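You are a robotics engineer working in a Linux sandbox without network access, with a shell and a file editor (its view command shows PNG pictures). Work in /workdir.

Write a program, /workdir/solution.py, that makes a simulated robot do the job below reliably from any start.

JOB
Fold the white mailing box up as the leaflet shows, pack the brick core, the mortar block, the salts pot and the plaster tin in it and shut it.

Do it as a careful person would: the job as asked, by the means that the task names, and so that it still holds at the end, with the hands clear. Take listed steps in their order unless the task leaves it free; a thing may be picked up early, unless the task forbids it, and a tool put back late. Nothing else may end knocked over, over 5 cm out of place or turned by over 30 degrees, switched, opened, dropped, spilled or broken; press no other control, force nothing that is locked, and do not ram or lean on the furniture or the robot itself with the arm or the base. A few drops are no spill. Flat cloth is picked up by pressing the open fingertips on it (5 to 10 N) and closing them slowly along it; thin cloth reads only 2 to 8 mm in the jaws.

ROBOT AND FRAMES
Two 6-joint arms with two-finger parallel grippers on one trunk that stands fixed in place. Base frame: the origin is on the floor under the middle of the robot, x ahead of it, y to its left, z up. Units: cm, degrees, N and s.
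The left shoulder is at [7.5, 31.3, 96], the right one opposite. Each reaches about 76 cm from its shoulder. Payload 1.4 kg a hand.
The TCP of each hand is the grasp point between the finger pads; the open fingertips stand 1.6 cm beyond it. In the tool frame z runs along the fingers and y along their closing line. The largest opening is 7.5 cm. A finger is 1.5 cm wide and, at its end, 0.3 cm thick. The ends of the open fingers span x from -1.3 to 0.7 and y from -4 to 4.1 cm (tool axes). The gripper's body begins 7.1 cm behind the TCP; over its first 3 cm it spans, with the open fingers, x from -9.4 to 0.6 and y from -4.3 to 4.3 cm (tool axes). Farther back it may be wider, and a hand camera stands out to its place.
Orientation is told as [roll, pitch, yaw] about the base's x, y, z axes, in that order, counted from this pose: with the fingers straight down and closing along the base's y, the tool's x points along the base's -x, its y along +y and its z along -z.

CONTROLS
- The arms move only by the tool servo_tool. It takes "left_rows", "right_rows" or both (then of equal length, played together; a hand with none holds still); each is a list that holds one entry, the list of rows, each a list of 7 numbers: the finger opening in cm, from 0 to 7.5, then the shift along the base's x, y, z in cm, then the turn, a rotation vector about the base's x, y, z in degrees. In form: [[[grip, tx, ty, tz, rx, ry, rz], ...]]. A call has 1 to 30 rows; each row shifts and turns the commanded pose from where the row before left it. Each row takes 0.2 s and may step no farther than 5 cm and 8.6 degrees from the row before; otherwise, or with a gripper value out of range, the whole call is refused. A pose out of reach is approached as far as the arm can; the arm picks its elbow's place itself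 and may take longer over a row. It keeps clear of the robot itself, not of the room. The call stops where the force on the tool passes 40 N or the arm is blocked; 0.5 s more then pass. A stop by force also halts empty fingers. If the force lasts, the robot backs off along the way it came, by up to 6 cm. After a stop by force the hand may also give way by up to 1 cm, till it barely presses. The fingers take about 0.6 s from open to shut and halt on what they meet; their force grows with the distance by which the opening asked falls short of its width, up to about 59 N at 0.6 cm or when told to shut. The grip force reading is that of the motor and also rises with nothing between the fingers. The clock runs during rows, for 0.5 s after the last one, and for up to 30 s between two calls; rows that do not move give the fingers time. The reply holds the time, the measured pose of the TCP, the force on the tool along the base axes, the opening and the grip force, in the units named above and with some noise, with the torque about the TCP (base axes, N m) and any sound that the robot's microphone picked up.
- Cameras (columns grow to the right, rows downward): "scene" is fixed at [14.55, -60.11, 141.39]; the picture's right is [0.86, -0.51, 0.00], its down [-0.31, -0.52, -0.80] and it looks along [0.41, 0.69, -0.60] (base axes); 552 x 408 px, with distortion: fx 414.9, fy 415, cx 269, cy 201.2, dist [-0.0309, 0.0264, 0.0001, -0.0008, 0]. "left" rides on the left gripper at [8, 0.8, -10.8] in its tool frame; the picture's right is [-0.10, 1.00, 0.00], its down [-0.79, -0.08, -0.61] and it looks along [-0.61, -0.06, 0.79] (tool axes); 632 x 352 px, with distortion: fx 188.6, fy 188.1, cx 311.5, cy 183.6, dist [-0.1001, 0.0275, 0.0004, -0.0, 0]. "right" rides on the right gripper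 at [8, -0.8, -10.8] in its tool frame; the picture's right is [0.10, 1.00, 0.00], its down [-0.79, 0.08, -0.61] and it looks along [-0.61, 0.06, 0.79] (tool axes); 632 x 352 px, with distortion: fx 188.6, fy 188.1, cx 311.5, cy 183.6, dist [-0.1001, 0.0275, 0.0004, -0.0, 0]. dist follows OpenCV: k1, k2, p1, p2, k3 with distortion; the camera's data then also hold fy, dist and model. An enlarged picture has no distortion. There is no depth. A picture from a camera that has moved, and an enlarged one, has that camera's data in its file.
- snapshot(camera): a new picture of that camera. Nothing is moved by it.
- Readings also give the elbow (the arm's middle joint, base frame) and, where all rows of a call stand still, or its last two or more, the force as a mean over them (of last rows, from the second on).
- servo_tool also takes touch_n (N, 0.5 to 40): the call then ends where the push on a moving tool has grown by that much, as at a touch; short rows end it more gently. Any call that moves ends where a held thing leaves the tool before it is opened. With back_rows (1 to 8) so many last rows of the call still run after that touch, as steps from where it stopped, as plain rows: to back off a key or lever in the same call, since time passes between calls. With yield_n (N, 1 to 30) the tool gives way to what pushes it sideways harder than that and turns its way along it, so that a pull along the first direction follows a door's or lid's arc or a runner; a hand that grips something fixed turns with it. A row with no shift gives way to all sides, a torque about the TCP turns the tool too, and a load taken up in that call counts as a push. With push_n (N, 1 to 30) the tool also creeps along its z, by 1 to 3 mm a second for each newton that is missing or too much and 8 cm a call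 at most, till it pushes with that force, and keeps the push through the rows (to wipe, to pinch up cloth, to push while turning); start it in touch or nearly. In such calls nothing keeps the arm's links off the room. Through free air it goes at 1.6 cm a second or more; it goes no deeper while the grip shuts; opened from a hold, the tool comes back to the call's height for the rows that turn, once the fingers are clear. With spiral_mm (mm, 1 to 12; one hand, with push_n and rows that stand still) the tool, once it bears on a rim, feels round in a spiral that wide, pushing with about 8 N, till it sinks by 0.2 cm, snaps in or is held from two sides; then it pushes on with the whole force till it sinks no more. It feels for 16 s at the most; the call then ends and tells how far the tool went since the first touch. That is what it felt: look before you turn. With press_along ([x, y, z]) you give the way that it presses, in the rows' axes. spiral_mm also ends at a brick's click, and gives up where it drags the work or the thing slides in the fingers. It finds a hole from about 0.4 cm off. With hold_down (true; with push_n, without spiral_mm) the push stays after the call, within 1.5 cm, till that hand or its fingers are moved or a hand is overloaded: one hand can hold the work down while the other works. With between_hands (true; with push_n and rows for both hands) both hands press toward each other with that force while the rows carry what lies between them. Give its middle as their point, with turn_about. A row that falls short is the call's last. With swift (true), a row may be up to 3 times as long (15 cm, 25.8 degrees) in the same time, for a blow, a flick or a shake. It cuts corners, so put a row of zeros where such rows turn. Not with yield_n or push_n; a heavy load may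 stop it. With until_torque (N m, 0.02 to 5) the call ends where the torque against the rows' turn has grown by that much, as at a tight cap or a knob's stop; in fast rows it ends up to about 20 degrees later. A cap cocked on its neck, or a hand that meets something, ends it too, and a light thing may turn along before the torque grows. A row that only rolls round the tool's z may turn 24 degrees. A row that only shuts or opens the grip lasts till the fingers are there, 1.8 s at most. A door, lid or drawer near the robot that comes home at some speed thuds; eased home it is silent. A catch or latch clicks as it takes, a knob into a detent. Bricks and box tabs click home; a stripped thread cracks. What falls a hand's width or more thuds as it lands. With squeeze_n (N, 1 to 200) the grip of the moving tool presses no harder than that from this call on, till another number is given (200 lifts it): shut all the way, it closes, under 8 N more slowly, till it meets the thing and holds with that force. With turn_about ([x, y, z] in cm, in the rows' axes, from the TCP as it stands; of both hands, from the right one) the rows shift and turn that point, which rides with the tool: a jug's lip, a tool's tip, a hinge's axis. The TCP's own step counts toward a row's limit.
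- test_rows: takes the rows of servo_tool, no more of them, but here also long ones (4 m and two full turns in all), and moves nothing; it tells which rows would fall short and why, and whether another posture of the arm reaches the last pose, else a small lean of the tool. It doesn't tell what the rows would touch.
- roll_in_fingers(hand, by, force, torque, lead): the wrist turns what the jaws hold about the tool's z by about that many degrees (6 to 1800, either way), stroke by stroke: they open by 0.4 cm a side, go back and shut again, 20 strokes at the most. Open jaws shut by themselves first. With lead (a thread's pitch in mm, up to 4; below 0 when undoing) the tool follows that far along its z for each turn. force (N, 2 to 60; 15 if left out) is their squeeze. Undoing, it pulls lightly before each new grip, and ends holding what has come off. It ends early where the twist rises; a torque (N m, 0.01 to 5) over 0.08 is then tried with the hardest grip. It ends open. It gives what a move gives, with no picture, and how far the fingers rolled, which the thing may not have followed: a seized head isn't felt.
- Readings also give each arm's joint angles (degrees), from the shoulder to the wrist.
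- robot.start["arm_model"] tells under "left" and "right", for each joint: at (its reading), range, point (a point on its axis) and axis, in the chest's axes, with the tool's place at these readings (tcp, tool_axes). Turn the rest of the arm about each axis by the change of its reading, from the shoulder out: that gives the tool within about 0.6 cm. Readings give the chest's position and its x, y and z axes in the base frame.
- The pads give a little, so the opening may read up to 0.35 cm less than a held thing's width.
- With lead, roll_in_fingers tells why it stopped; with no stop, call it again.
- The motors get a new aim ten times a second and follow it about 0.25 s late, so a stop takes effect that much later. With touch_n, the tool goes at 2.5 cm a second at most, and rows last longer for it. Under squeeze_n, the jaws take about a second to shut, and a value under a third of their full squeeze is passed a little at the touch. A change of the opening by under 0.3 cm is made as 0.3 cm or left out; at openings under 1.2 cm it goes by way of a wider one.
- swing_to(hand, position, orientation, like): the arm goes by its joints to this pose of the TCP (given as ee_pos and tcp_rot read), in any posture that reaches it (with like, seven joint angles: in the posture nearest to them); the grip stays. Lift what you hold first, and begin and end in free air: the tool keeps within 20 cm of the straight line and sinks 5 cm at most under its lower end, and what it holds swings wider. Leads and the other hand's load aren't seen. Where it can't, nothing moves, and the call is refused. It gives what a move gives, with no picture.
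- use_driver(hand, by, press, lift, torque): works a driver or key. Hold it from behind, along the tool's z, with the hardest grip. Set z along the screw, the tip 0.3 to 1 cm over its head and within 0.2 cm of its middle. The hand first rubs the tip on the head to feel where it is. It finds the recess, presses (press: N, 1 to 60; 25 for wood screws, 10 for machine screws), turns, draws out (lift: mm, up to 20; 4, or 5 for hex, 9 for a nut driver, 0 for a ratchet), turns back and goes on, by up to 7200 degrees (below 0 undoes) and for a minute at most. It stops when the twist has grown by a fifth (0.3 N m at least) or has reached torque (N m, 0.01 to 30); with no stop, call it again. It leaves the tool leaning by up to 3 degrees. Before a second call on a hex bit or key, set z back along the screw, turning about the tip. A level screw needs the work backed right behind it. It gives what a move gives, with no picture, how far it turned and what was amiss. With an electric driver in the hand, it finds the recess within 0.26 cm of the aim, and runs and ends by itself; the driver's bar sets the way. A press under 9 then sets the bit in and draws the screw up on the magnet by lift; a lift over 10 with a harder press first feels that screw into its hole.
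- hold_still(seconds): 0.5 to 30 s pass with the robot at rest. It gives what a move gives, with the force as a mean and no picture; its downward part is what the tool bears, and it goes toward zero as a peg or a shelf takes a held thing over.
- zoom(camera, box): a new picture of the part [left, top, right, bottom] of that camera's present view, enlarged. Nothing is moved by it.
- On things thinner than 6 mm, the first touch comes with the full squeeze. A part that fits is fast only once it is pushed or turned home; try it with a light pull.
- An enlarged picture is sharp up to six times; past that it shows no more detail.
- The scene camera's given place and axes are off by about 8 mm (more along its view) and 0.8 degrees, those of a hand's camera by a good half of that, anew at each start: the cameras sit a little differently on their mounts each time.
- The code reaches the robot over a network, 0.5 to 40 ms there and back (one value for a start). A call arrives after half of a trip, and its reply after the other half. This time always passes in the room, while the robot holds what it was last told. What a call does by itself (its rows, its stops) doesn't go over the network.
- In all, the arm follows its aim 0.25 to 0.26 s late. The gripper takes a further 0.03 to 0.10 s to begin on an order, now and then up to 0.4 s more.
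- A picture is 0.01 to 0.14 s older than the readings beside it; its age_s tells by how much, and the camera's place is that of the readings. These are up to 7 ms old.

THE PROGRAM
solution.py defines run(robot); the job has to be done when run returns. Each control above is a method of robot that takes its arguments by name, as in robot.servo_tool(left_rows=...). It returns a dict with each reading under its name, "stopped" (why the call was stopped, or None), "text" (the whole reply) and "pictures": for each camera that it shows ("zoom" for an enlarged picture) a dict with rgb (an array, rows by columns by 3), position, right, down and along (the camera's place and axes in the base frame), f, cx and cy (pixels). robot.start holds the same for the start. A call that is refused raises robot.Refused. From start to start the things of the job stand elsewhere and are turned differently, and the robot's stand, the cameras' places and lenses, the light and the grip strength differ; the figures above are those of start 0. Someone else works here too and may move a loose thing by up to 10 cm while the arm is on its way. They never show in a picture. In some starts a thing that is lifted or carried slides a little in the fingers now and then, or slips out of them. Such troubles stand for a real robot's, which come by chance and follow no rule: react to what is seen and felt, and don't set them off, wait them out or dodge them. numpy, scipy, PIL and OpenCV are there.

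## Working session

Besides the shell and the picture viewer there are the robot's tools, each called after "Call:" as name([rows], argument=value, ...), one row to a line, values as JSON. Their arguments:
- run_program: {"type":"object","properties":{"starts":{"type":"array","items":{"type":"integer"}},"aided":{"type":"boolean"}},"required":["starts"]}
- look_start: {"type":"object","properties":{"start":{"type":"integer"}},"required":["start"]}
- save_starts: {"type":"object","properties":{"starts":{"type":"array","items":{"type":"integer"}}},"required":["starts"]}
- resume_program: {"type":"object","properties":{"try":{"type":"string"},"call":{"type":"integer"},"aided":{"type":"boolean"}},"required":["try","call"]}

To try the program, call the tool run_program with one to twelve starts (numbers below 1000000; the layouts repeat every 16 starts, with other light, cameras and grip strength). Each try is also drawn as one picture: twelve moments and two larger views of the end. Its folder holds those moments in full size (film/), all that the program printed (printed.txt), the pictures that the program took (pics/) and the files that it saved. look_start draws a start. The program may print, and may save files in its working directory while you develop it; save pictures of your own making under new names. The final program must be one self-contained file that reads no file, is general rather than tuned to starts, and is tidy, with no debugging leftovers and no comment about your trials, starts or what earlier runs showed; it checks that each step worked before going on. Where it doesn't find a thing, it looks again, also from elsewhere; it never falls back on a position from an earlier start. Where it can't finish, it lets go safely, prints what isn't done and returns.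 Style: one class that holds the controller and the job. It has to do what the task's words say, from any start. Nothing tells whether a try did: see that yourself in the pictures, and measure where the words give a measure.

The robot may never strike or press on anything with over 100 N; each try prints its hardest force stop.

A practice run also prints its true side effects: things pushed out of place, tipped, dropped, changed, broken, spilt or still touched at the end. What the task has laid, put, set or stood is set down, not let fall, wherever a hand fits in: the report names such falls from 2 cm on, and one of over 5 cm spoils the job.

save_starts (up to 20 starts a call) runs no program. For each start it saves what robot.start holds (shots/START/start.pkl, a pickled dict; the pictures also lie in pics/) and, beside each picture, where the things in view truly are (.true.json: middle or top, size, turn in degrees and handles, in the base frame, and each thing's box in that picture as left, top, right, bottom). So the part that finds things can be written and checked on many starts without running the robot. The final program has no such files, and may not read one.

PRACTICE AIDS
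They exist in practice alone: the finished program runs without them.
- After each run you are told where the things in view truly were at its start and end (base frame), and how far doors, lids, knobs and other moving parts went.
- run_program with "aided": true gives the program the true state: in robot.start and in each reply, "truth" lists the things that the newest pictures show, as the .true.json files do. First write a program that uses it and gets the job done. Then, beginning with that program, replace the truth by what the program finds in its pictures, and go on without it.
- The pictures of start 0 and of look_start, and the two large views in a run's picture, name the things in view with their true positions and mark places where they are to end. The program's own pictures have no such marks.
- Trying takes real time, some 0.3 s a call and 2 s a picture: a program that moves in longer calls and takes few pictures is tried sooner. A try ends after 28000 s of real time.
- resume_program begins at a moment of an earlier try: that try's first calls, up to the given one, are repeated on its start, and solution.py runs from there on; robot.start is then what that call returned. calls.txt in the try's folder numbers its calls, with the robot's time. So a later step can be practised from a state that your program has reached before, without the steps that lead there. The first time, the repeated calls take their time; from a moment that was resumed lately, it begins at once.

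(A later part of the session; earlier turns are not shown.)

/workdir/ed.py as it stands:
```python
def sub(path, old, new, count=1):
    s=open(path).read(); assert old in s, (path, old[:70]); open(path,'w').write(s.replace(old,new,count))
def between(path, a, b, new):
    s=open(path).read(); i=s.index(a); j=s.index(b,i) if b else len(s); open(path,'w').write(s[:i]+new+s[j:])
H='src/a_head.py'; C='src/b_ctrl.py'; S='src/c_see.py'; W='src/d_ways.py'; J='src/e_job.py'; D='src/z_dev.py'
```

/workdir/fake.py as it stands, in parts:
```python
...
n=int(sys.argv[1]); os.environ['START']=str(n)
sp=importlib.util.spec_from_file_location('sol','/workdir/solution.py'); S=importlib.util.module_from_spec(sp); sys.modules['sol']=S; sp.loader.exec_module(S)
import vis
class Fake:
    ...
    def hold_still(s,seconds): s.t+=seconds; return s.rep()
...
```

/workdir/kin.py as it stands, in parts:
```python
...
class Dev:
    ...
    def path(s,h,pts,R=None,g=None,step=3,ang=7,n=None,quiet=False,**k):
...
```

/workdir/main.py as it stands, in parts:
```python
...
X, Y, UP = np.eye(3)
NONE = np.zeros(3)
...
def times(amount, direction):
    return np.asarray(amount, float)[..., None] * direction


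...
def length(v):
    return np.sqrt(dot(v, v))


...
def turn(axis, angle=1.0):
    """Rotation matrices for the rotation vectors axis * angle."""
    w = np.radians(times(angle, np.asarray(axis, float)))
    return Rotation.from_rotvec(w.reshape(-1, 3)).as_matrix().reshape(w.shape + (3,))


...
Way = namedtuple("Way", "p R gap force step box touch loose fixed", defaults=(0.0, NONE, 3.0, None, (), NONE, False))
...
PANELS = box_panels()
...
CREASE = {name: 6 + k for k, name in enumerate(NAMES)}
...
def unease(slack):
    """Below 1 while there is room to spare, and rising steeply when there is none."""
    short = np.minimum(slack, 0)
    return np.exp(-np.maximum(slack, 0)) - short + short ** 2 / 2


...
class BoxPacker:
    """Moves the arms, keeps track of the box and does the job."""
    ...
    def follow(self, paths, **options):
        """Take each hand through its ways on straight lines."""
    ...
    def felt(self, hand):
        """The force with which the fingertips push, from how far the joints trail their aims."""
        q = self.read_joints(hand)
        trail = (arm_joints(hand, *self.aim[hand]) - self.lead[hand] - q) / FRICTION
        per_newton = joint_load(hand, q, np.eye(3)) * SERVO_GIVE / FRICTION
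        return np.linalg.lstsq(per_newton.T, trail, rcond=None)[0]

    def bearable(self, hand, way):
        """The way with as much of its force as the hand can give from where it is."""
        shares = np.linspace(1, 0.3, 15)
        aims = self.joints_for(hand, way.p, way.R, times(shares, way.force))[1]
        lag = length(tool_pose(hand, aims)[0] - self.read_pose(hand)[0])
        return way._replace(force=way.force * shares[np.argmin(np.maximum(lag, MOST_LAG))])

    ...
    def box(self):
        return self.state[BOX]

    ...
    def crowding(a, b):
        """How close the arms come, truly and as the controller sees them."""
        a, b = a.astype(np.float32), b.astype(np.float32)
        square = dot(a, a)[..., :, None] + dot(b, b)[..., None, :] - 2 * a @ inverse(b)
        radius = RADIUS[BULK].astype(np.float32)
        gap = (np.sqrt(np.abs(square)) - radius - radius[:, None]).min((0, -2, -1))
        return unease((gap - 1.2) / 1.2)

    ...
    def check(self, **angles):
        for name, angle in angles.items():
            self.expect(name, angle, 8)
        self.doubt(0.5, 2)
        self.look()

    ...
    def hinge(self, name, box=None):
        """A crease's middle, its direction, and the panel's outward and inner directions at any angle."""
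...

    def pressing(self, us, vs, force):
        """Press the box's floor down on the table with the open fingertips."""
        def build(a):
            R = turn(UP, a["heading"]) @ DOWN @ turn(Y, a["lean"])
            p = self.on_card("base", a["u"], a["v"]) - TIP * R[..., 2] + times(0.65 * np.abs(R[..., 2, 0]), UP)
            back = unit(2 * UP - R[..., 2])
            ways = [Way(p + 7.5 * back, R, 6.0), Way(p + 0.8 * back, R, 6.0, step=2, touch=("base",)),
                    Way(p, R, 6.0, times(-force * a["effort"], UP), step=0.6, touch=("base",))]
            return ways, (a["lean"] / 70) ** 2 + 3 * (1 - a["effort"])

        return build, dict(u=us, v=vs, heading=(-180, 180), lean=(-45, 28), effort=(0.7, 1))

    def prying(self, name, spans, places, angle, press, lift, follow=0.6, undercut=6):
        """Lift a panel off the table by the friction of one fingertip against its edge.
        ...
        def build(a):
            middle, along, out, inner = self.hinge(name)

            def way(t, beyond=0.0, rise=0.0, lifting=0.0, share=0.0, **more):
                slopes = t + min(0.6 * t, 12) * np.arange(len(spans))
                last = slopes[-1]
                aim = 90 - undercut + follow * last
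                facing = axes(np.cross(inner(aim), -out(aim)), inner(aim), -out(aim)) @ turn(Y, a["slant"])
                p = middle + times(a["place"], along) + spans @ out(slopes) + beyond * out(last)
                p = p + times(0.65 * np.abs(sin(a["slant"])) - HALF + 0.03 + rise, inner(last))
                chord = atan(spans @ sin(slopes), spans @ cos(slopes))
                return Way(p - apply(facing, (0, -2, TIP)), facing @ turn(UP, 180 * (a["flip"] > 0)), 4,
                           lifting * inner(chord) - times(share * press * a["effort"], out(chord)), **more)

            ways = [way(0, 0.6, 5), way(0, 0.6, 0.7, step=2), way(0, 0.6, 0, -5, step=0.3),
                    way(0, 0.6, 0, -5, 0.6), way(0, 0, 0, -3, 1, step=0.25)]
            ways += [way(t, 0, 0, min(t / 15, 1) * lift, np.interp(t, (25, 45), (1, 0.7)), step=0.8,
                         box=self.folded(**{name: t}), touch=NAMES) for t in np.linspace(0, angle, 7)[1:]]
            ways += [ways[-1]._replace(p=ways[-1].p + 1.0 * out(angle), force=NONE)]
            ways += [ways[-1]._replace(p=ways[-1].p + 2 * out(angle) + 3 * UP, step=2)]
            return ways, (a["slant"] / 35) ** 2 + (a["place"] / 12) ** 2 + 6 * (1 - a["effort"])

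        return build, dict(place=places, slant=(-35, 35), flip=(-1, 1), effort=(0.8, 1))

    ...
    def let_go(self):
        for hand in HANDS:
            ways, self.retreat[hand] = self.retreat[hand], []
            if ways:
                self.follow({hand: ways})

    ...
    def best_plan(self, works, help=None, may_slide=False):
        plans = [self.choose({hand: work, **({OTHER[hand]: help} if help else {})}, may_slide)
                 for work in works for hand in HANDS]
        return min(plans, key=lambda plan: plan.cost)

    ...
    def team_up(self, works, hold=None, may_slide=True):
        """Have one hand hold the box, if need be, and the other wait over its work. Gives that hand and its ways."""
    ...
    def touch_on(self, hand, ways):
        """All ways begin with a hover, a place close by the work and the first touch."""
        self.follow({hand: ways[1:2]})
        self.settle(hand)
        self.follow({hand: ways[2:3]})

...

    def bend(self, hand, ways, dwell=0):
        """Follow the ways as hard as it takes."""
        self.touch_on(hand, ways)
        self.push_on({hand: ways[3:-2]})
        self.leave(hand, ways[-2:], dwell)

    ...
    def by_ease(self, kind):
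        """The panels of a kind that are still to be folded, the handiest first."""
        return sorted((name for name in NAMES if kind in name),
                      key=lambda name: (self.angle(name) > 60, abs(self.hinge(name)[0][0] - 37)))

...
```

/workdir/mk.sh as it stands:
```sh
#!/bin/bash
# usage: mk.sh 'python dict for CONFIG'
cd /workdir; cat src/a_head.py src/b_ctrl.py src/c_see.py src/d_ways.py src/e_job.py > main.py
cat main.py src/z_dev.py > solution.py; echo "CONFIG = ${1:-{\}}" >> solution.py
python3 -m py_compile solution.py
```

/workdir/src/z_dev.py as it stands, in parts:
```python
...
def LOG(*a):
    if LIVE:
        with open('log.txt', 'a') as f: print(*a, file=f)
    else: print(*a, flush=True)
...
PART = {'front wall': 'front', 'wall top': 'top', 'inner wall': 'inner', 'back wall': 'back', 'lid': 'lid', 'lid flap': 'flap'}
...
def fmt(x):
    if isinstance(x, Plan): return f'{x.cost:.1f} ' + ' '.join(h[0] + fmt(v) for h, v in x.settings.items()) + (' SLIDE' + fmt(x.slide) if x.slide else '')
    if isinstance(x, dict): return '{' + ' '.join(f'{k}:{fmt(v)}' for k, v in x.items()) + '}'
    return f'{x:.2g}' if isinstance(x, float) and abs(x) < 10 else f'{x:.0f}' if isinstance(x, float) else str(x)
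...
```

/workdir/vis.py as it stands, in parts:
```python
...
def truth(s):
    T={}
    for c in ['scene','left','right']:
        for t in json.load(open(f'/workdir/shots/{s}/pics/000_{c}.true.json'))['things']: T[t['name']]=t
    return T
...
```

```bash
cd /workdir
cat > /tmp/e1.py <<'E'
import sys; sys.path.insert(0,'/workdir')
from ed import *
sub(W,'''    def pressing(self, us, vs, force):
        """Press the box's floor down on the table with the open fingertips."""''','''    def pressing(self, us, vs, force, brace=(0, 0)):
        """Press the box's floor down on the table with the open fingertips, braced against a push along it."""''')
sub(W,'''                    Way(p, R, 6.0, times(-force * a["effort"], UP), step=0.6, touch=("base",))]
            return ways, (a["lean"] / 70) ** 2 + 3 * (1 - a["effort"])

        return build, dict(u=us, v=vs, heading=(-180, 180), lean=(-45, 28), effort=(0.7, 1))''','''                    Way(p, R, 6.0, times(a["effort"], push), step=0.6, touch=("base",))]
            return ways, (a["lean"] / 70) ** 2 + 8 * (1 - a["effort"])

        push = turn(UP, self.box[5]) @ (*brace, -force)
        return build, dict(u=us, v=vs, heading=(-180, 180), lean=(-45, 28), effort=(0.8, 1))''')
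sub(W,'''lifting * inner(chord) - times(share * press * a["effort"], out(chord)), **more)''','''lifting * inner(chord) - share * press * out(chord), **more)''')
sub(W,''' + (a["place"] / 12) ** 2 + 6 * (1 - a["effort"])

        return build, dict(place=places, slant=(-35, 35), flip=(-1, 1), effort=(0.8, 1))''',''' + (a["place"] / 12) ** 2

        return build, dict(place=places, slant=(-35, 35), flip=(-1, 1))''')
sub(C,'''        return unease((gap - 1.2) / 1.2)''','''        return unease((gap - 1.2) / 1.2) + 4 * np.clip(1.0 - gap, 0, 2)''')
sub(J,'''    def bend(self, hand, ways, dwell=0):''','''    def grip_edge(self, hand, ways):
        """Press a fingertip against an edge till it pushes just as meant. Gives the force that had to be added."""
        self.touch_on(hand, ways)
        self.follow({hand: ways[3:4]})
        extra = NONE
        for _ in range(4):
            self.follow({hand: [self.bearable(hand, ways[4]._replace(force=ways[4].force + extra))]})
            wrong = (self.felt(hand) - ways[4].force) * (1, 1, 0)
            if length(wrong) < 0.6:
                break
            extra = np.clip(extra - wrong, -4, 4)
        return extra

    def bend(self, hand, ways, dwell=0):''')
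E
python3 /tmp/e1.py
cat > x_pry.py <<'E'
def experiment(s):
    quiet = lambda paths: BoxPacker.follow(s, paths)
    T = lambda n: s.robot.truth[[k for k, v in PART.items() if v == n][0]]['now']
    at = lambda: np.array([*s.robot.truth['white mailing box']['centre'][:2], s.robot.truth['white mailing box']['yaw']])
    for side in s.by_ease('side') + ['front']:
        sg = PANELS[side].outward[0]
        if sg: hold = s.pressing(sorted((1 * sg, -5.5 * sg)), (-3.5, 3.5), 25, (2.5 * sg, 0)); args = [side, [5.47], (-4, 4), 28, 9, 3.5]; fo = 0.6; V = [(1, 9, 6), (0, 9, 6), (1, 7.5, 6), (1, 10.5, 6), (1, 9, 11), (1, 9, 2), (1, 9, 6)]
        else: hold = s.pressing((-2, 2), (-2, 3), 22, (0, -1.5)); args = [side, [5.48, 0.63, 5.32], (-2, 2), 26, 6, 2.3]; fo = 0.7; V = [(1, 6, 6), (0, 6, 6), (1, 5, 6), (1, 7, 6), (1, 6, 11), (1, 6, 2), (1, 6, 6)]
        try:
            plan = s.best_plan([s.prying(*args, fo, 6)], hold)
            LOG('X', side, fmt(plan))
            if plan.cost > 12: continue
            s.arrange = lambda *a, **k: plan
            hand, _ = s.team_up(None, hold); del s.arrange
            for trim, press, under in V:
                a = list(args); a[4] = press; at0 = at()
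                for n in (side, 'top', 'inner'): s.box[CREASE[n]] = 0
                ways = s.prying(*a, fo, under)[0](plan.settings[hand])[0]
                quiet({hand: ways[:1]})
                s.follow = quiet
                if trim: extra = s.grip_edge(hand, ways)
                else: s.touch_on(hand, ways); quiet({hand: ways[3:4]}); quiet({hand: ways[4:5]}); extra = NONE
                del s.follow
                F = lambda: '%.1f,%.1f,%.1f' % tuple(turn(UP, -s.box[5]) @ s.felt(hand))
                out = [F()]
                for part in (ways[5:8], ways[8:-2]):
                    quiet({hand: [w._replace(force=w.force + extra) for w in part]})
                    out.append('%.0f%s(%s)' % (T(side), '' if sg else '/%.0f' % (T('top') + T('inner')), F()))
                quiet({hand: ways[-2:]})
                rest = '%.0f%s' % (T(side), '' if sg else '/%.0f' % (T('top') + T('inner')))
                s.box[[0, 1, 5]] += at() - at0
                LOG('X ', trim, press, under, *out, 'rest', rest, 'slid %.1f' % length((at() - at0)[:2])); at0 = at()
                if T(side) > 0.4 or not sg and T('top') > 0.4:
                    o = s.hinge(side)[2](0); w = ways[2]
                    quiet({hand: [ways[-1]._replace(p=w.p - 1.8 * o + 6.5 * UP, R=w.R), w._replace(p=w.p - 1.8 * o + 0.3 * UP, force=-9 * UP, step=1.5)]})
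                    s.reading = s.robot.hold_still(seconds=1)
                    quiet({hand: [w._replace(p=w.p - 1.8 * o + 3 * UP, force=NONE, step=2)]})
                    if abs(T(side)) > 0.6: LOG('X   not flat %.1f' % T(side))
                    s.box[[0, 1, 5]] += at() - at0
            quiet({hand: ways[:1]})
            s.let_go(); s.check()
        except Setback as e:
            LOG('X setback', e); s.__dict__.pop('arrange', 0); s.__dict__.pop('follow', 0); s.let_go(); s.check()
E
./mk.sh "{'exp':'x_pry.py','at':1}" && cat fake.py | head -40 && START=0 timeout 500 python3 fake.py 0 2>&1 | tail -30 | cut -c1-200
```

```text
# offline stand-in: kinematics only, no vision
import os; os.environ['OMP_NUM_THREADS']=os.environ['OPENBLAS_NUM_THREADS']='1'
import sys,pickle,numpy as np,importlib.util,time
n=int(sys.argv[1]); os.environ['START']=str(n)
sp=importlib.util.spec_from_file_location('sol','/workdir/solution.py'); S=importlib.util.module_from_spec(sp); sys.modules['sol']=S; sp.loader.exec_module(S)
import vis
class Fake:
    Refused=ValueError
    def __init__(s,n):
        s.start=vis.start(n%16); s.start['truth']=[t for t in vis.truth(n%16).values() if 'now' not in t]; s.t=0
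        s.P={h:[np.array(s.start[h+'_ee_pos'],float),S.Rotation.from_euler('xyz',s.start[h+'_tcp_rot'],degrees=True).as_matrix()@S.DOWN,7.5] for h in('left','right')}
    def rep(s):
        d=dict(s.start); d.update(text='',stopped=None,clock=round(s.t,1))
        for h,(p,R,g) in s.P.items(): d[h+'_ee_pos']=list(p); d[h+'_tcp_rot']=list(S.Rotation.from_matrix(R@S.DOWN).as_euler('xyz',degrees=True)); d[h+'_finger_gap']=g if g or getattr(s,'sq',200)>50 else 4.6
        return d
    def servo_tool(s,**k):
        for h in s.P:
            for r in k.get(h+'_rows',[[]])[0]:
                assert np.linalg.norm(r[1:4])<=5 and np.linalg.norm(r[4:])<=8.6
                s.P[h][0]=s.P[h][0]+r[1:4]; s.P[h][1]=S.turn(r[4:])@s.P[h][1]; s.P[h][2]=r[0]
        s.sq=k.get('squeeze_n',getattr(s,'sq',200)); s.t+=.5+.2*max(len(k.get(h+'_rows',[[]])[0]) for h in s.P); return s.rep()
    def hold_still(s,seconds): s.t+=seconds; return s.rep()
    def snapshot(s,**k): return s.rep()
S.Dev.photograph=lambda s,*a:None
S.Dev.look=lambda s,*a,**k:None
S.Dev.record=lambda s:None
S.Dev.fit=lambda s,p:(s.state,s.spread,np.ones((2,len(S.NAMES))))
S.Dev.settle=lambda s,*a,**k:None
S.Dev.miss=lambda s,h:np.zeros(3)
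S.Dev.holds=lambda s,h:True
os.chdir('/tmp'); t=time.time(); S.run(Fake(n)); print('cpu',time.time()-t)
== 0 call 0 t=0 cpu=0
== 1 call 16 t=48 cpu=1
X side- 2.7 r{place:3.4 slant:28 flip:-0.84} l{u:0.058 v:3.5 heading:-3.4 lean:-1.3 effort:0.93}
   . c18 l z-7.4 0.0 0.0 0.0 F 0.6 -0.3 3.2 g 6.0 | at=47.0,8.0,15/0
/solution.py", line 1697, in <lambda>
    G = dict(globals()); exec(open('/workdir/' + CONFIG['exp']).read(), G); steps[CONFIG['at']:] = [lambda: G['experiment'](job)]
                                                                                                            ~~~~~~~~~~~~~~~^^^^^
  File "<string>", line 28, in experiment
  File "<string>", line 3, in <lambda>
KeyError: 'left side'

== end call 28 t=65 cpu=4 at=47.0,8.0,15/0
cpu 3.4771711826324463
```

Call:
run_program(starts=[0,18,21,22,23,27,42], aided=true)

```text
start 0: the program ran to its end; ended at 297 s after 229 calls; force stops 2, the hardest at 40 N; side effects: none; picture: runs/064_start0/film.png
truly, at the start (base frame, cm): white mailing box middle [47.0, 8.0, 74.1], turned 15.0 degrees; brick core middle [72.1, 39.1, 75.4], turned 20.0 degrees; white mailing box inside top [46.9, 8.2, 74.3], turned 15.0 degrees; mortar block middle [63.8, 52.3, 75.4], turned -166.0 degrees; salts pot middle [64.4, -23.9, 75.5], turned 43.0 degrees; plaster tin middle [45.7, -28.1, 75.3], turned 17.0 degrees; white mailing box left front ear middle [37.2, -5.2, 74.1], turned to -0.0 degrees (shut 90.0, open 0.0); white mailing box left side middle [34.5, 4.7, 74.1], turned to 0.0 degrees (shut 90.0, open 0.0); white mailing box lid flap middle [39.2, 36.8, 74.1], turned to 0.0 degrees (shut 90.0, open 0.0); white mailing box left lid wing middle [30.2, 24.9, 74.1], turned to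 0.0 degrees (shut 90.0, open 0.0); white mailing box left back ear middle [31.8, 14.6, 74.1], turned to 0.0 degrees (shut 90.0, open 0.0); white mailing box front wall middle [49.7, -2.0, 74.1], turned to -0.0 degrees (shut 90.0, open 0.0); white mailing box wall top middle [50.5, -5.0, 74.1], turned to -0.0 degrees (shut 90.0, open 0.0); white mailing box inner wall middle [51.3, -7.9, 74.1], turned to -0.0 degrees (shut 90.0, open 0.0); white mailing box lid middle [41.7, 27.7, 74.1], turned to 0.0 degrees (shut 90.0, open 0.0); white mailing box back wall middle [44.2, 18.1, 74.1], turned to -0.0 degrees (shut 90.0, open 0.0)
truly, at the end (base frame, cm): white mailing box middle [46.9, 8.1, 74.2], turned 17.0 degrees; brick core middle [72.1, 39.1, 75.4], turned 20.0 degrees; white mailing box inside top [46.8, 8.3, 74.3], turned 17.0 degrees; mortar block middle [63.8, 52.3, 75.4], turned -166.0 degrees; salts pot middle [64.4, -23.9, 75.5], turned 43.0 degrees; plaster tin middle [45.7, -28.1, 75.3], turned 17.0 degrees; white mailing box back wall middle [43.8, 18.1, 74.2], turned to 0.1 degrees (shut 90.0, open 0.0); white mailing box wall top middle [50.9, -4.8, 74.2], turned to -0.6 degrees (shut 90.0, open 0.0); white mailing box front wall middle [49.9, -1.8, 74.2], turned to 0.9 degrees (shut 90.0, open 0.0); white mailing box inner wall middle [51.8, -7.7, 74.2], turned to -0.4 degrees (shut 90.0, open 0.0); white mailing box right back ear middle [56.1, 21.7, 74.3], turned to 1.1 degrees (shut 90.0, open 0.0); white mailing box right side middle [59.2, 11.9, 74.3], turned to 2.2 degrees (shut 90.0, open 0.0); white mailing box lid middle [40.8, 27.5, 74.2], turned to -0.1 degrees (shut 90.0, open 0.0); white mailing box left front ear middle [37.6,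 -5.5, 74.4], turned to 0.0 degrees (shut 90.0, open 0.0); white mailing box left back ear middle [31.5, 14.1, 74.4], turned to 0.1 degrees (shut 90.0, open 0.0); white mailing box left side middle [34.5, 4.3, 74.4], turned to 4.6 degrees (shut 90.0, open 0.0)
truly, parts that move: white mailing box left front ear turns from 90 (shut) to 0 (open) degrees: -0 at the start, -0 to -0 on the way, 0 at the end; white mailing box left side turns from 90 (shut) to 0 (open) degrees: 0 at the start, 0 to 21.9 on the way, 4.6 at the end; white mailing box lid flap turns from 90 (shut) to 0 (open) degrees: 0 at the start, 0 to 0 on the way, 0 at the end; white mailing box left lid wing turns from 90 (shut) to 0 (open) degrees: 0 at the start, 0 to 0 on the way, 0 at the end; white mailing box left back ear turns from 90 (shut) to 0 (open) degrees: 0 at the start, 0 to 0.1 on the way, 0.1 at the end; white mailing box front wall turns from 90 (shut) to 0 (open) degrees: -0 at the start, -0 to 11.5 on the way, 0.9 at the end; white mailing box wall top turns from 90 (shut) to 0 (open) degrees: -0 at the start, -0.7 to 9.9 on the way, -0.6 at the end; white mailing box inner wall turns from 90 (shut) to 0 (open) degrees: -0 at the start, -0.8 to 9.1 on the way, -0.4 at the end

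start 18: the program ran to its end; ended at 378 s after 286 calls; force stops 1, the hardest at 40 N; side effects: none; picture: runs/064_start18/film.png
truly, at the start (base frame, cm): white mailing box middle [35.6, -2.5, 74.1], turned 28.0 degrees; brick core middle [35.5, 33.4, 75.4], turned 151.0 degrees; white mailing box inside top [35.5, -2.4, 74.3], turned 28.0 degrees; mortar block middle [44.8, 26.2, 75.4], turned -169.0 degrees; salts pot middle [28.4, -32.4, 75.5], turned 156.0 degrees; plaster tin middle [46.7, -45.4, 75.3], turned 50.0 degrees; white mailing box back wall middle [30.6, 6.6, 74.1], turned to -0.0 degrees (shut 90.0, open 0.0); white mailing box lid middle [25.9, 15.3, 74.1], turned to -0.0 degrees (shut 90.0, open 0.0); white mailing box left back ear middle [19.4, 0.3, 74.1], turned to 0.0 degrees (shut 90.0, open 0.0); white mailing box left lid wing middle [15.4, 10.0, 74.1], turned to 0.0 degrees (shut 90.0, open 0.0); white mailing box left side middle [24.2, -8.7, 74.1], turned to 0.0 degrees (shut 90.0, open 0.0); white mailing box right back ear middle [42.1, 12.6, 74.1], turned to 0.0 degrees (shut 90.0, open 0.0); white mailing box right lid wing middle [36.1, 21.2, 74.1], turned to 0.0 degrees (shut 90.0, open 0.0); white mailing box left front ear middle [29.1, -17.7, 74.1], turned to -0.0 degrees (shut 90.0, open 0.0); white mailing box lid flap middle [21.4, 23.7, 74.1], turned to 0.0 degrees (shut 90.0, open 0.0); white mailing box right side middle [46.9, 3.6, 74.1], turned to -0.0 degrees (shut 90.0, open 0.0)
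truly, at the end (base frame, cm): white mailing box middle [35.7, -2.6, 74.2], turned 28.0 degrees; brick core middle [35.5, 33.4, 75.4], turned 151.0 degrees; white mailing box inside top [35.6, -2.4, 74.3], turned 28.0 degrees; mortar block middle [44.8, 26.2, 75.4], turned -169.0 degrees; salts pot middle [28.4, -32.4, 75.5], turned 156.0 degrees; plaster tin middle [46.7, -45.4, 75.3], turned 50.0 degrees; white mailing box inner wall middle [43.6, -17.1, 74.2], turned to 0.2 degrees (shut 90.0, open 0.0); white mailing box wall top middle [42.1, -14.5, 74.2], turned to -0.2 degrees (shut 90.0, open 0.0); white mailing box front wall middle [40.6, -11.7, 74.2], turned to 0.0 degrees (shut 90.0, open 0.0); white mailing box back wall middle [30.7, 6.6, 74.2], turned to 0.0 degrees (shut 90.0, open 0.0); white mailing box right side middle [47.0, 3.6, 74.5], turned to 6.5 degrees (shut 90.0, open 0.0); white mailing box left front ear middle [29.2, -17.7, 74.3], turned to 0.8 degrees (shut 90.0, open 0.0); white mailing box right back ear middle [42.1, 12.6, 74.5], turned to 0.4 degrees (shut 90.0, open 0.0); white mailing box left side middle [24.3, -8.7, 74.3], turned to 2.2 degrees (shut 90.0, open 0.0); white mailing box right front ear middle [51.9, -5.5, 74.5], turned to 0.0 degrees (shut 90.0, open 0.0); white mailing box left back ear middle [19.4, 0.3, 74.3], turned to -0.0 degrees (shut 90.0, open 0.0)
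truly, parts that move: white mailing box back wall turns from 90 (shut) to 0 (open) degrees: -0 at the start, -0 to -0 on the way, 0 at the end; white mailing box lid turns from 90 (shut) to 0 (open) degrees: -0 at the start, -0 to -0 on the way, -0 at the end; white mailing box left back ear turns from 90 (shut) to 0 (open) degrees: 0 at the start, 0 to 0 on the way, -0 at the end; white mailing box left lid wing turns from 90 (shut) to 0 (open) degrees: 0 at the start, 0 to 0 on the way, 0 at the end; white mailing box left side turns from 90 (shut) to 0 (open) degrees: 0 at the start, 0 to 10.7 on the way, 2.2 at the end; white mailing box right back ear turns from 90 (shut) to 0 (open) degrees: 0 at the start, 0 to 0.4 on the way, 0.4 at the end; white mailing box right lid wing turns from 90 (shut) to 0 (open) degrees: 0 at the start, 0 to 0 on the way, 0 at the end; white mailing box left front ear turns from 90 (shut) to 0 (open) degrees: -0 at the start, -0 to 0.9 on the way, 0.8 at the end

start 21: the program ran to its end; ended at 303 s after 232 calls; force stops 2, the hardest at 40 N; side effects: none; picture: runs/064_start21/film.png
truly, at the start (base frame, cm): white mailing box middle [52.8, 8.9, 74.1], turned 19.0 degrees; brick core middle [49.1, 48.3, 75.4], turned 93.0 degrees; white mailing box inside top [52.8, 9.0, 74.3], turned 19.0 degrees; mortar block middle [69.9, 46.2, 75.4], turned 148.0 degrees; salts pot middle [68.3, -27.4, 75.5], turned -77.0 degrees; plaster tin middle [52.6, -27.5, 75.3], turned 103.0 degrees; white mailing box left front ear middle [44.0, -5.1, 74.1], turned to -0.0 degrees (shut 90.0, open 0.0); white mailing box left side middle [40.6, 4.6, 74.1], turned to 0.0 degrees (shut 90.0, open 0.0); white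 mailing box left back ear middle [37.3, 14.3, 74.1], turned to 0.0 degrees (shut 90.0, open 0.0); white mailing box left lid wing middle [34.9, 24.5, 74.1], turned to 0.0 degrees (shut 90.0, open 0.0); white mailing box back wall middle [49.4, 18.7, 74.1], turned to -0.0 degrees (shut 90.0, open 0.0); white mailing box lid middle [46.1, 28.1, 74.1], turned to 0.0 degrees (shut 90.0, open 0.0); white mailing box front wall middle [56.2, -1.0, 74.1], turned to -0.0 degrees (shut 90.0, open 0.0); white mailing box wall top middle [57.3, -3.9, 74.1], turned to -0.0 degrees (shut 90.0, open 0.0); white mailing box inner wall middle [58.3, -6.8, 74.1], turned to -0.0 degrees (shut 90.0, open 0.0); white mailing box lid flap middle [43.0, 37.0, 74.1], turned to 0.0 degrees (shut 90.0, open 0.0)
truly, at the end (base frame, cm): white mailing box middle [53.9, 9.1, 74.2], turned 22.0 degrees; brick core middle [49.1, 48.3, 75.4], turned 93.0 degrees; white mailing box inside top [53.8, 9.2, 74.3], turned 22.0 degrees; mortar block middle [69.9, 46.2, 75.4], turned 148.0 degrees; salts pot middle [68.3, -27.4, 75.5], turned -77.0 degrees; plaster tin middle [52.6, -27.5, 75.3], turned 103.0 degrees; white mailing box back wall middle [50.0, 18.8, 74.2], turned to 0.0 degrees (shut 90.0, open 0.0); white mailing box inner wall middle [60.0, -6.3, 74.2], turned to -0.2 degrees (shut 90.0, open 0.0); white mailing box wall top middle [58.8, -3.5, 74.2], turned to 0.2 degrees (shut 90.0, open 0.0); white mailing box front wall middle [57.7, -0.6, 74.1], turned to -0.0 degrees (shut 90.0, open 0.0); white mailing box right back ear middle [62.1, 23.4, 74.2], turned to 0.0 degrees (shut 90.0, open 0.0); white mailing box left front ear middle [45.7, -5.2, 74.3], turned to -0.0 degrees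 (shut 90.0, open 0.0); white mailing box right side middle [65.9, 13.8, 74.2], turned to 0.1 degrees (shut 90.0, open 0.0); white mailing box lid middle [46.4, 28.0, 74.2], turned to -0.0 degrees (shut 90.0, open 0.0); white mailing box left back ear middle [38.1, 13.8, 74.4], turned to 1.2 degrees (shut 90.0, open 0.0); white mailing box left side middle [41.9, 4.3, 74.3], turned to 3.9 degrees (shut 90.0, open 0.0)
truly, parts that move: white mailing box left front ear turns from 90 (shut) to 0 (open) degrees: -0 at the start, -0 to -0 on the way, -0 at the end; white mailing box left side turns from 90 (shut) to 0 (open) degrees: 0 at the start, 0 to 20 on the way, 3.9 at the end; white mailing box left back ear turns from 90 (shut) to 0 (open) degrees: 0 at the start, 0 to 1.3 on the way, 1.2 at the end; white mailing box left lid wing turns from 90 (shut) to 0 (open) degrees: 0 at the start, 0 to 0 on the way, -0 at the end; white mailing box back wall turns from 90 (shut) to 0 (open) degrees: -0 at the start, -0 to -0 on the way, 0 at the end; white mailing box lid turns from 90 (shut) to 0 (open) degrees: 0 at the start, 0 to 0 on the way, -0 at the end; white mailing box front wall turns from 90 (shut) to 0 (open) degrees: -0 at the start, -0 to 10.8 on the way, -0 at the end; white mailing box wall top turns from 90 (shut) to 0 (open) degrees: -0 at the start, -0.6 to 8.7 on the way, 0.2 at the end

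start 22: the program ran to its end; ended at 416 s after 320 calls; force stops 0; side effects: none; picture: runs/064_start22/film.png
truly, at the start (base frame, cm): white mailing box middle [51.1, 3.8, 74.1], turned 26.0 degrees; brick core middle [31.9, 38.6, 75.4], turned -84.0 degrees; white mailing box inside top [51.0, 3.9, 74.3], turned 26.0 degrees; mortar block middle [52.0, 43.1, 75.4], turned 3.0 degrees; salts pot middle [41.3, -32.2, 75.5], turned 2.0 degrees; plaster tin middle [66.3, -30.6, 75.3], turned -144.0 degrees; white mailing box left lid wing middle [31.4, 17.1, 74.1], turned to 0.0 degrees (shut 90.0, open 0.0); white mailing box lid middle [42.1, 22.0, 74.1], turned to 0.0 degrees (shut 90.0, open 0.0); white mailing box left side middle [39.5, -1.9, 74.1], turned to 0.0 degrees (shut 90.0, open 0.0); white mailing box lid flap middle [37.9, 30.5, 74.1], turned to 0.0 degrees (shut 90.0, open 0.0); white mailing box left front ear middle [44.1, -11.1, 74.1], turned to -0.0 degrees (shut 90.0, open 0.0); white mailing box left back ear middle [35.0, 7.3, 74.1], turned to 0.0 degrees (shut 90.0, open 0.0); white mailing box back wall middle [46.5, 13.1, 74.1], turned to -0.0 degrees (shut 90.0, open 0.0); white mailing box right lid wing middle [52.5, 27.5, 74.1], turned to 0.0 degrees (shut 90.0, open 0.0); white mailing box right back ear middle [58.1, 18.7, 74.1], turned to 0.0 degrees (shut 90.0, open 0.0); white mailing box front wall middle [55.7, -5.6, 74.1], turned to -0.0 degrees (shut 90.0, open 0.0)
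truly, at the end (base frame, cm): white mailing box middle [50.3, 4.0, 74.2], turned 32.0 degrees; brick core middle [31.9, 38.6, 75.4], turned -84.0 degrees; white mailing box inside top [50.3, 4.1, 74.3], turned 32.0 degrees; mortar block middle [52.0, 43.1, 75.4], turned 3.0 degrees; salts pot middle [41.3, -32.2, 75.5], turned 2.0 degrees; plaster tin middle [66.3, -30.6, 75.3], turned -144.0 degrees; white mailing box inner wall middle [59.2, -10.0, 74.9], turned to 0.1 degrees (shut 90.0, open 0.0); white mailing box wall top middle [57.5, -7.4, 74.7], turned to -0.5 degrees (shut 90.0, open 0.0); white mailing box front wall middle [55.9, -4.8, 74.4], turned to 5.1 degrees (shut 90.0, open 0.0); white mailing box back wall middle [44.8, 12.8, 74.2], turned to 0.0 degrees (shut 90.0, open 0.0); white mailing box left front ear middle [45.0, -11.5, 74.7], turned to 0.0 degrees (shut 90.0, open 0.0); white mailing box left side middle [39.5, -2.9, 74.7], turned to 10.9 degrees (shut 90.0, open 0.0); white mailing box left back ear middle [34.0, 5.8, 74.7], turned to 0.0 degrees (shut 90.0, open 0.0); white mailing box right side middle [61.3, 10.9, 74.2], turned to 1.2 degrees (shut 90.0, open 0.0); white mailing box right front ear middle [66.7, 2.2, 74.2], turned to -0.0 degrees (shut 90.0, open 0.0); white mailing box right back ear middle [55.8, 19.6, 74.2], turned to 0.0 degrees (shut 90.0, open 0.0)
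truly, parts that move: white mailing box left lid wing turns from 90 (shut) to 0 (open) degrees: 0 at the start, 0 to 0 on the way, -0 at the end; white mailing box lid turns from 90 (shut) to 0 (open) degrees: 0 at the start, 0 to 0 on the way, -0 at the end; white mailing box left side turns from 90 (shut) to 0 (open) degrees: 0 at the start, 0 to 56.7 on the way, 10.9 at the end; white mailing box lid flap turns from 90 (shut) to 0 (open) degrees: 0 at the start, 0 to 0 on the way, 0 at the end; white mailing box left front ear turns from 90 (shut) to 0 (open) degrees: -0 at the start, -0 to -0 on the way, 0 at the end; white mailing box left back ear turns from 90 (shut) to 0 (open) degrees: 0 at the start, 0 to 0 on the way, 0 at the end; white mailing box back wall turns from 90 (shut) to 0 (open) degrees: -0 at the start, -0 to -0 on the way, 0 at the end; white mailing box right lid wing turns from 90 (shut) to 0 (open) degrees: 0 at the start, 0 to 0 on the way, 0 at the end

start 23: the program ran to its end; ended at 420 s after 316 calls; force stops 0; side effects: none; picture: runs/064_start23/film.png
truly, at the start (base frame, cm): white mailing box middle [39.1, 1.2, 74.1], turned -4.0 degrees; brick core middle [49.7, 40.2, 75.4], turned -179.0 degrees; white mailing box inside top [39.1, 1.4, 74.3], turned -4.0 degrees; mortar block middle [50.3, 50.4, 75.4], turned 10.0 degrees; salts pot middle [42.4, -36.2, 75.5], turned -155.0 degrees; plaster tin middle [35.8, -25.7, 75.3], turned 140.0 degrees; white mailing box left lid wing middle [28.8, 22.7, 74.1], turned to 0.0 degrees (shut 90.0, open 0.0); white mailing box wall top middle [38.1, -12.3, 74.1], turned to -0.0 degrees (shut 90.0, open 0.0); white mailing box lid middle [40.5, 21.5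, 74.1], turned to 0.0 degrees (shut 90.0, open 0.0); white mailing box front wall middle [38.3, -9.2, 74.1], turned to -0.0 degrees (shut 90.0, open 0.0); white mailing box left front ear middle [25.5, -8.1, 74.1], turned to -0.0 degrees (shut 90.0, open 0.0); white mailing box inner wall middle [37.9, -15.3, 74.1], turned to -0.0 degrees (shut 90.0, open 0.0); white mailing box back wall middle [39.8, 11.6, 74.1], turned to -0.0 degrees (shut 90.0, open 0.0); white mailing box left back ear middle [26.9, 12.4, 74.1], turned to 0.0 degrees (shut 90.0, open 0.0); white mailing box lid flap middle [41.2, 30.9, 74.1], turned to 0.0 degrees (shut 90.0, open 0.0); white mailing box left side middle [26.2, 2.1, 74.1], turned to 0.0 degrees (shut 90.0, open 0.0)
truly, at the end (base frame, cm): white mailing box middle [38.4, 1.0, 74.2], turned -6.0 degrees; brick core middle [49.7, 40.2, 75.4], turned -179.0 degrees; white mailing box inside top [38.4, 1.2, 74.3], turned -6.0 degrees; mortar block middle [50.3, 50.4, 75.4], turned 10.0 degrees; salts pot middle [42.4, -36.2, 75.5], turned -155.0 degrees; plaster tin middle [35.8, -25.7, 75.3], turned 140.0 degrees; white mailing box inner wall middle [36.6, -15.5, 74.2], turned to -0.1 degrees (shut 90.0, open 0.0); white mailing box wall top middle [36.9, -12.4, 74.2], turned to -0.4 degrees (shut 90.0, open 0.0); white mailing box front wall middle [37.2, -9.4, 74.2], turned to 0.2 degrees (shut 90.0, open 0.0); white mailing box back wall middle [39.5, 11.4, 74.2], turned to 0.0 degrees (shut 90.0, open 0.0); white mailing box left side middle [25.6, 2.4, 74.7], turned to 12.0 degrees (shut 90.0, open 0.0); white mailing box right front ear middle [50.1, -10.6, 74.4], turned to 1.1 degrees (shut 90.0, open 0.0); white mailing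 box left back ear middle [26.7, 12.6, 74.7], turned to 0.4 degrees (shut 90.0, open 0.0); white mailing box left front ear middle [24.5, -7.8, 74.7], turned to 0.1 degrees (shut 90.0, open 0.0); white mailing box right side middle [51.2, -0.4, 74.4], turned to 5.1 degrees (shut 90.0, open 0.0); white mailing box right back ear middle [52.3, 9.8, 74.4], turned to 0.0 degrees (shut 90.0, open 0.0)
truly, parts that move: white mailing box left lid wing turns from 90 (shut) to 0 (open) degrees: 0 at the start, 0 to 0 on the way, -0 at the end; white mailing box wall top turns from 90 (shut) to 0 (open) degrees: -0 at the start, -0.8 to 10.7 on the way, -0.4 at the end; white mailing box lid turns from 90 (shut) to 0 (open) degrees: 0 at the start, 0 to 0 on the way, -0 at the end; white mailing box front wall turns from 90 (shut) to 0 (open) degrees: -0 at the start, -0 to 11.9 on the way, 0.2 at the end; white mailing box left front ear turns from 90 (shut) to 0 (open) degrees: -0 at the start, -0 to 0.1 on the way, 0.1 at the end; white mailing box inner wall turns from 90 (shut) to 0 (open) degrees: -0 at the start, -0.9 to 9.9 on the way, -0.1 at the end; white mailing box back wall turns from 90 (shut) to 0 (open) degrees: -0 at the start, -0 to -0 on the way, 0 at the end; white mailing box left back ear turns from 90 (shut) to 0 (open) degrees: 0 at the start, 0 to 0.4 on the way, 0.4 at the end

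start 27: the program ran to its end; ended at 313 s after 242 calls; force stops 1, the hardest at 40 N; side effects: lab box is still touched; picture: runs/064_start27/film.png
truly, at the start (base frame, cm): white mailing box middle [44.8, 5.5, 74.1], turned -24.0 degrees; brick core middle [54.5, 42.9, 75.4], turned 170.0 degrees; white mailing box inside top [44.8, 5.7, 74.3], turned -24.0 degrees; mortar block middle [47.2, 49.0, 75.4], turned 3.0 degrees; salts pot middle [45.1, -22.5, 75.5], turned 48.0 degrees; plaster tin middle [33.0, -27.0, 75.3], turned -119.0 degrees; white mailing box left back ear middle [37.1, 20.1, 74.1], turned to 0.0 degrees (shut 90.0, open 0.0); white mailing box left lid wing middle [42.3, 29.2, 74.1], turned to 0.0 degrees (shut 90.0, open 0.0); white mailing box left side middle [32.9, 10.7, 74.1], turned to 0.0 degrees (shut 90.0, open 0.0); white mailing box back wall middle [48.9, 15.1, 74.1], turned to -0.0 degrees (shut 90.0, open 0.0); white mailing box lid middle [52.9, 24.1, 74.1], turned to 0.0 degrees (shut 90.0, open 0.0); white mailing box left front ear middle [28.8, 1.3, 74.1], turned to -0.0 degrees (shut 90.0, open 0.0); white mailing box inner wall middle [38.1, -9.6, 74.1], turned to -0.0 degrees (shut 90.0, open 0.0); white mailing box wall top middle [39.3, -6.9, 74.1], turned to -0.0 degrees (shut 90.0, open 0.0); white mailing box front wall middle [40.6, -4.0, 74.1], turned to -0.0 degrees (shut 90.0, open 0.0); white mailing box lid flap middle [56.7, 32.8, 74.1], turned to 0.0 degrees (shut 90.0, open 0.0)
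truly, at the end (base frame, cm): white mailing box middle [44.5, 7.0, 74.1], turned -26.0 degrees; brick core middle [54.5, 42.9, 75.4], turned 170.0 degrees; white mailing box inside top [44.6, 7.1, 74.3], turned -26.0 degrees; mortar block middle [47.2, 49.0, 75.4], turned 3.0 degrees; salts pot middle [45.1, -22.5, 75.5], turned 48.0 degrees; plaster tin middle [33.0, -27.0, 75.3], turned -119.0 degrees; white mailing box back wall middle [49.1, 16.3, 74.2], turned to 0.0 degrees (shut 90.0, open 0.0); white mailing box wall top middle [38.6, -5.2, 74.2], turned to -0.1 degrees (shut 90.0, open 0.0); white mailing box front wall middle [39.9, -2.4, 74.2], turned to 0.0 degrees (shut 90.0, open 0.0); white mailing box inner wall middle [37.2, -7.9, 74.2], turned to 0.1 degrees (shut 90.0, open 0.0); white mailing box right side middle [56.1, 1.3, 74.3], turned to 3.7 degrees (shut 90.0, open 0.0); white mailing box right back ear middle [60.6, 10.5, 74.4], turned to 0.9 degrees (shut 90.0, open 0.0); white mailing box left front ear middle [28.4, 3.4, 74.5], turned to 0.0 degrees (shut 90.0, open 0.0); white mailing box left side middle [32.9, 12.6, 74.5], turned to 7.8 degrees (shut 90.0, open 0.0); white mailing box left back ear middle [37.4, 21.8, 74.5], turned to 0.0 degrees (shut 90.0, open 0.0); white mailing box lid middle [53.4, 25.2, 74.2], turned to -0.0 degrees (shut 90.0, open 0.0)
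truly, parts that move: white mailing box left back ear turns from 90 (shut) to 0 (open) degrees: 0 at the start, 0 to 0 on the way, 0 at the end; white mailing box left lid wing turns from 90 (shut) to 0 (open) degrees: 0 at the start, 0 to 0 on the way, 0 at the end; white mailing box left side turns from 90 (shut) to 0 (open) degrees: 0 at the start, 0 to 37.1 on the way, 7.8 at the end; white mailing box back wall turns from 90 (shut) to 0 (open) degrees: -0 at the start, -0 to -0 on the way, 0 at the end; white mailing box lid turns from 90 (shut) to 0 (open) degrees: 0 at the start, 0 to 0 on the way, -0 at the end; white mailing box left front ear turns from 90 (shut) to 0 (open) degrees: -0 at the start, -0 to -0 on the way, 0 at the end; white mailing box inner wall turns from 90 (shut) to 0 (open) degrees: -0 at the start, -0 to 0.1 on the way, 0.1 at the end; white mailing box wall top turns from 90 (shut) to 0 (open) degrees: -0 at the start, -0.1 to -0 on the way, -0.1 at the end

start 42: the program ran to its end; ended at 287 s after 204 calls; force stops 1, the hardest at 40 N; side effects: none; picture: runs/064_start42/film.png
truly, at the start (base frame, cm): white mailing box middle [47.0, 10.7, 74.1], turned 148.0 degrees; brick core middle [31.4, 35.0, 75.4], turned -139.0 degrees; white mailing box inside top [47.0, 10.5, 74.3], turned 148.0 degrees; mortar block middle [43.9, 46.7, 75.4], turned -43.0 degrees; salts pot middle [47.5, -22.6, 75.5], turned -111.0 degrees; plaster tin middle [31.1, -33.2, 75.3], turned 142.0 degrees; white mailing box right side middle [36.1, 17.5, 74.1], turned to 0.0 degrees (shut 90.0, open 0.0); white mailing box right front ear middle [41.5, 26.2, 74.1], turned to -0.0 degrees (shut 90.0, open 0.0); white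 mailing box right lid wing middle [26.1, -0.6, 74.1], turned to 0.0 degrees (shut 90.0, open 0.0); white mailing box right back ear middle [30.7, 8.8, 74.1], turned to 0.0 degrees (shut 90.0, open 0.0); white mailing box lid flap middle [31.3, -14.6, 74.1], turned to -0.0 degrees (shut 90.0, open 0.0); white mailing box lid middle [36.3, -6.6, 74.1], turned to 0.0 degrees (shut 90.0, open 0.0); white mailing box front wall middle [52.6, 19.5, 74.1], turned to -0.0 degrees (shut 90.0, open 0.0); white mailing box back wall middle [41.5, 1.8, 74.1], turned to -0.0 degrees (shut 90.0, open 0.0); white mailing box wall top middle [54.2, 22.1, 74.1], turned to -0.0 degrees (shut 90.0, open 0.0); white mailing box left lid wing middle [46.1, -13.1, 74.1], turned to 0.0 degrees (shut 90.0, open 0.0)
truly, at the end (base frame, cm): white mailing box middle [45.7, 12.3, 74.2], turned 150.0 degrees; brick core middle [31.4, 35.0, 75.4], turned -139.0 degrees; white mailing box inside top [45.6, 12.1, 74.3], turned 150.0 degrees; salts pot middle [47.5, -22.6, 75.5], turned -111.0 degrees; plaster tin middle [31.1, -33.2, 75.3], turned 142.0 degrees; white mailing box inner wall middle [54.1, 26.5, 74.2], turned to 0.0 degrees (shut 90.0, open 0.0); white mailing box wall top middle [52.5, 23.9, 74.2], turned to -0.0 degrees (shut 90.0, open 0.0); white mailing box front wall middle [51.0, 21.3, 74.2], turned to 0.0 degrees (shut 90.0, open 0.0); white mailing box back wall middle [40.4, 3.3, 74.2], turned to 0.0 degrees (shut 90.0, open 0.0); white mailing box right side middle [34.6, 18.8, 74.2], turned to 0.0 degrees (shut 90.0, open 0.0); white mailing box right back ear middle [29.4, 9.9, 74.2], turned to 0.0 degrees (shut 90.0, open 0.0); white mailing box left front ear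 middle [62.0, 14.6, 74.2], turned to 0.0 degrees (shut 90.0, open 0.0); white mailing box right front ear middle [39.8, 27.6, 74.2], turned to 0.0 degrees (shut 90.0, open 0.0); white mailing box left side middle [56.8, 5.7, 74.2], turned to 1.6 degrees (shut 90.0, open 0.0); white mailing box lid middle [35.4, -5.3, 74.2], turned to -0.0 degrees (shut 90.0, open 0.0); white mailing box left back ear middle [51.6, -3.1, 74.3], turned to 1.3 degrees (shut 90.0, open 0.0)
truly, parts that move: white mailing box right side turns from 90 (shut) to 0 (open) degrees: 0 at the start, 0 to 0 on the way, 0 at the end; white mailing box right front ear turns from 90 (shut) to 0 (open) degrees: -0 at the start, -0 to -0 on the way, 0 at the end; white mailing box right lid wing turns from 90 (shut) to 0 (open) degrees: 0 at the start, 0 to 0 on the way, 0 at the end; white mailing box right back ear turns from 90 (shut) to 0 (open) degrees: 0 at the start, 0 to 0 on the way, 0 at the end; white mailing box lid flap turns from 90 (shut) to 0 (open) degrees: -0 at the start, -0 to -0 on the way, 0 at the end; white mailing box lid turns from 90 (shut) to 0 (open) degrees: 0 at the start, 0 to 0 on the way, -0 at the end; white mailing box front wall turns from 90 (shut) to 0 (open) degrees: -0 at the start, -0 to 12 on the way, 0 at the end; white mailing box back wall turns from 90 (shut) to 0 (open) degrees: -0 at the start, -0 to -0 on the way, 0 at the end
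```

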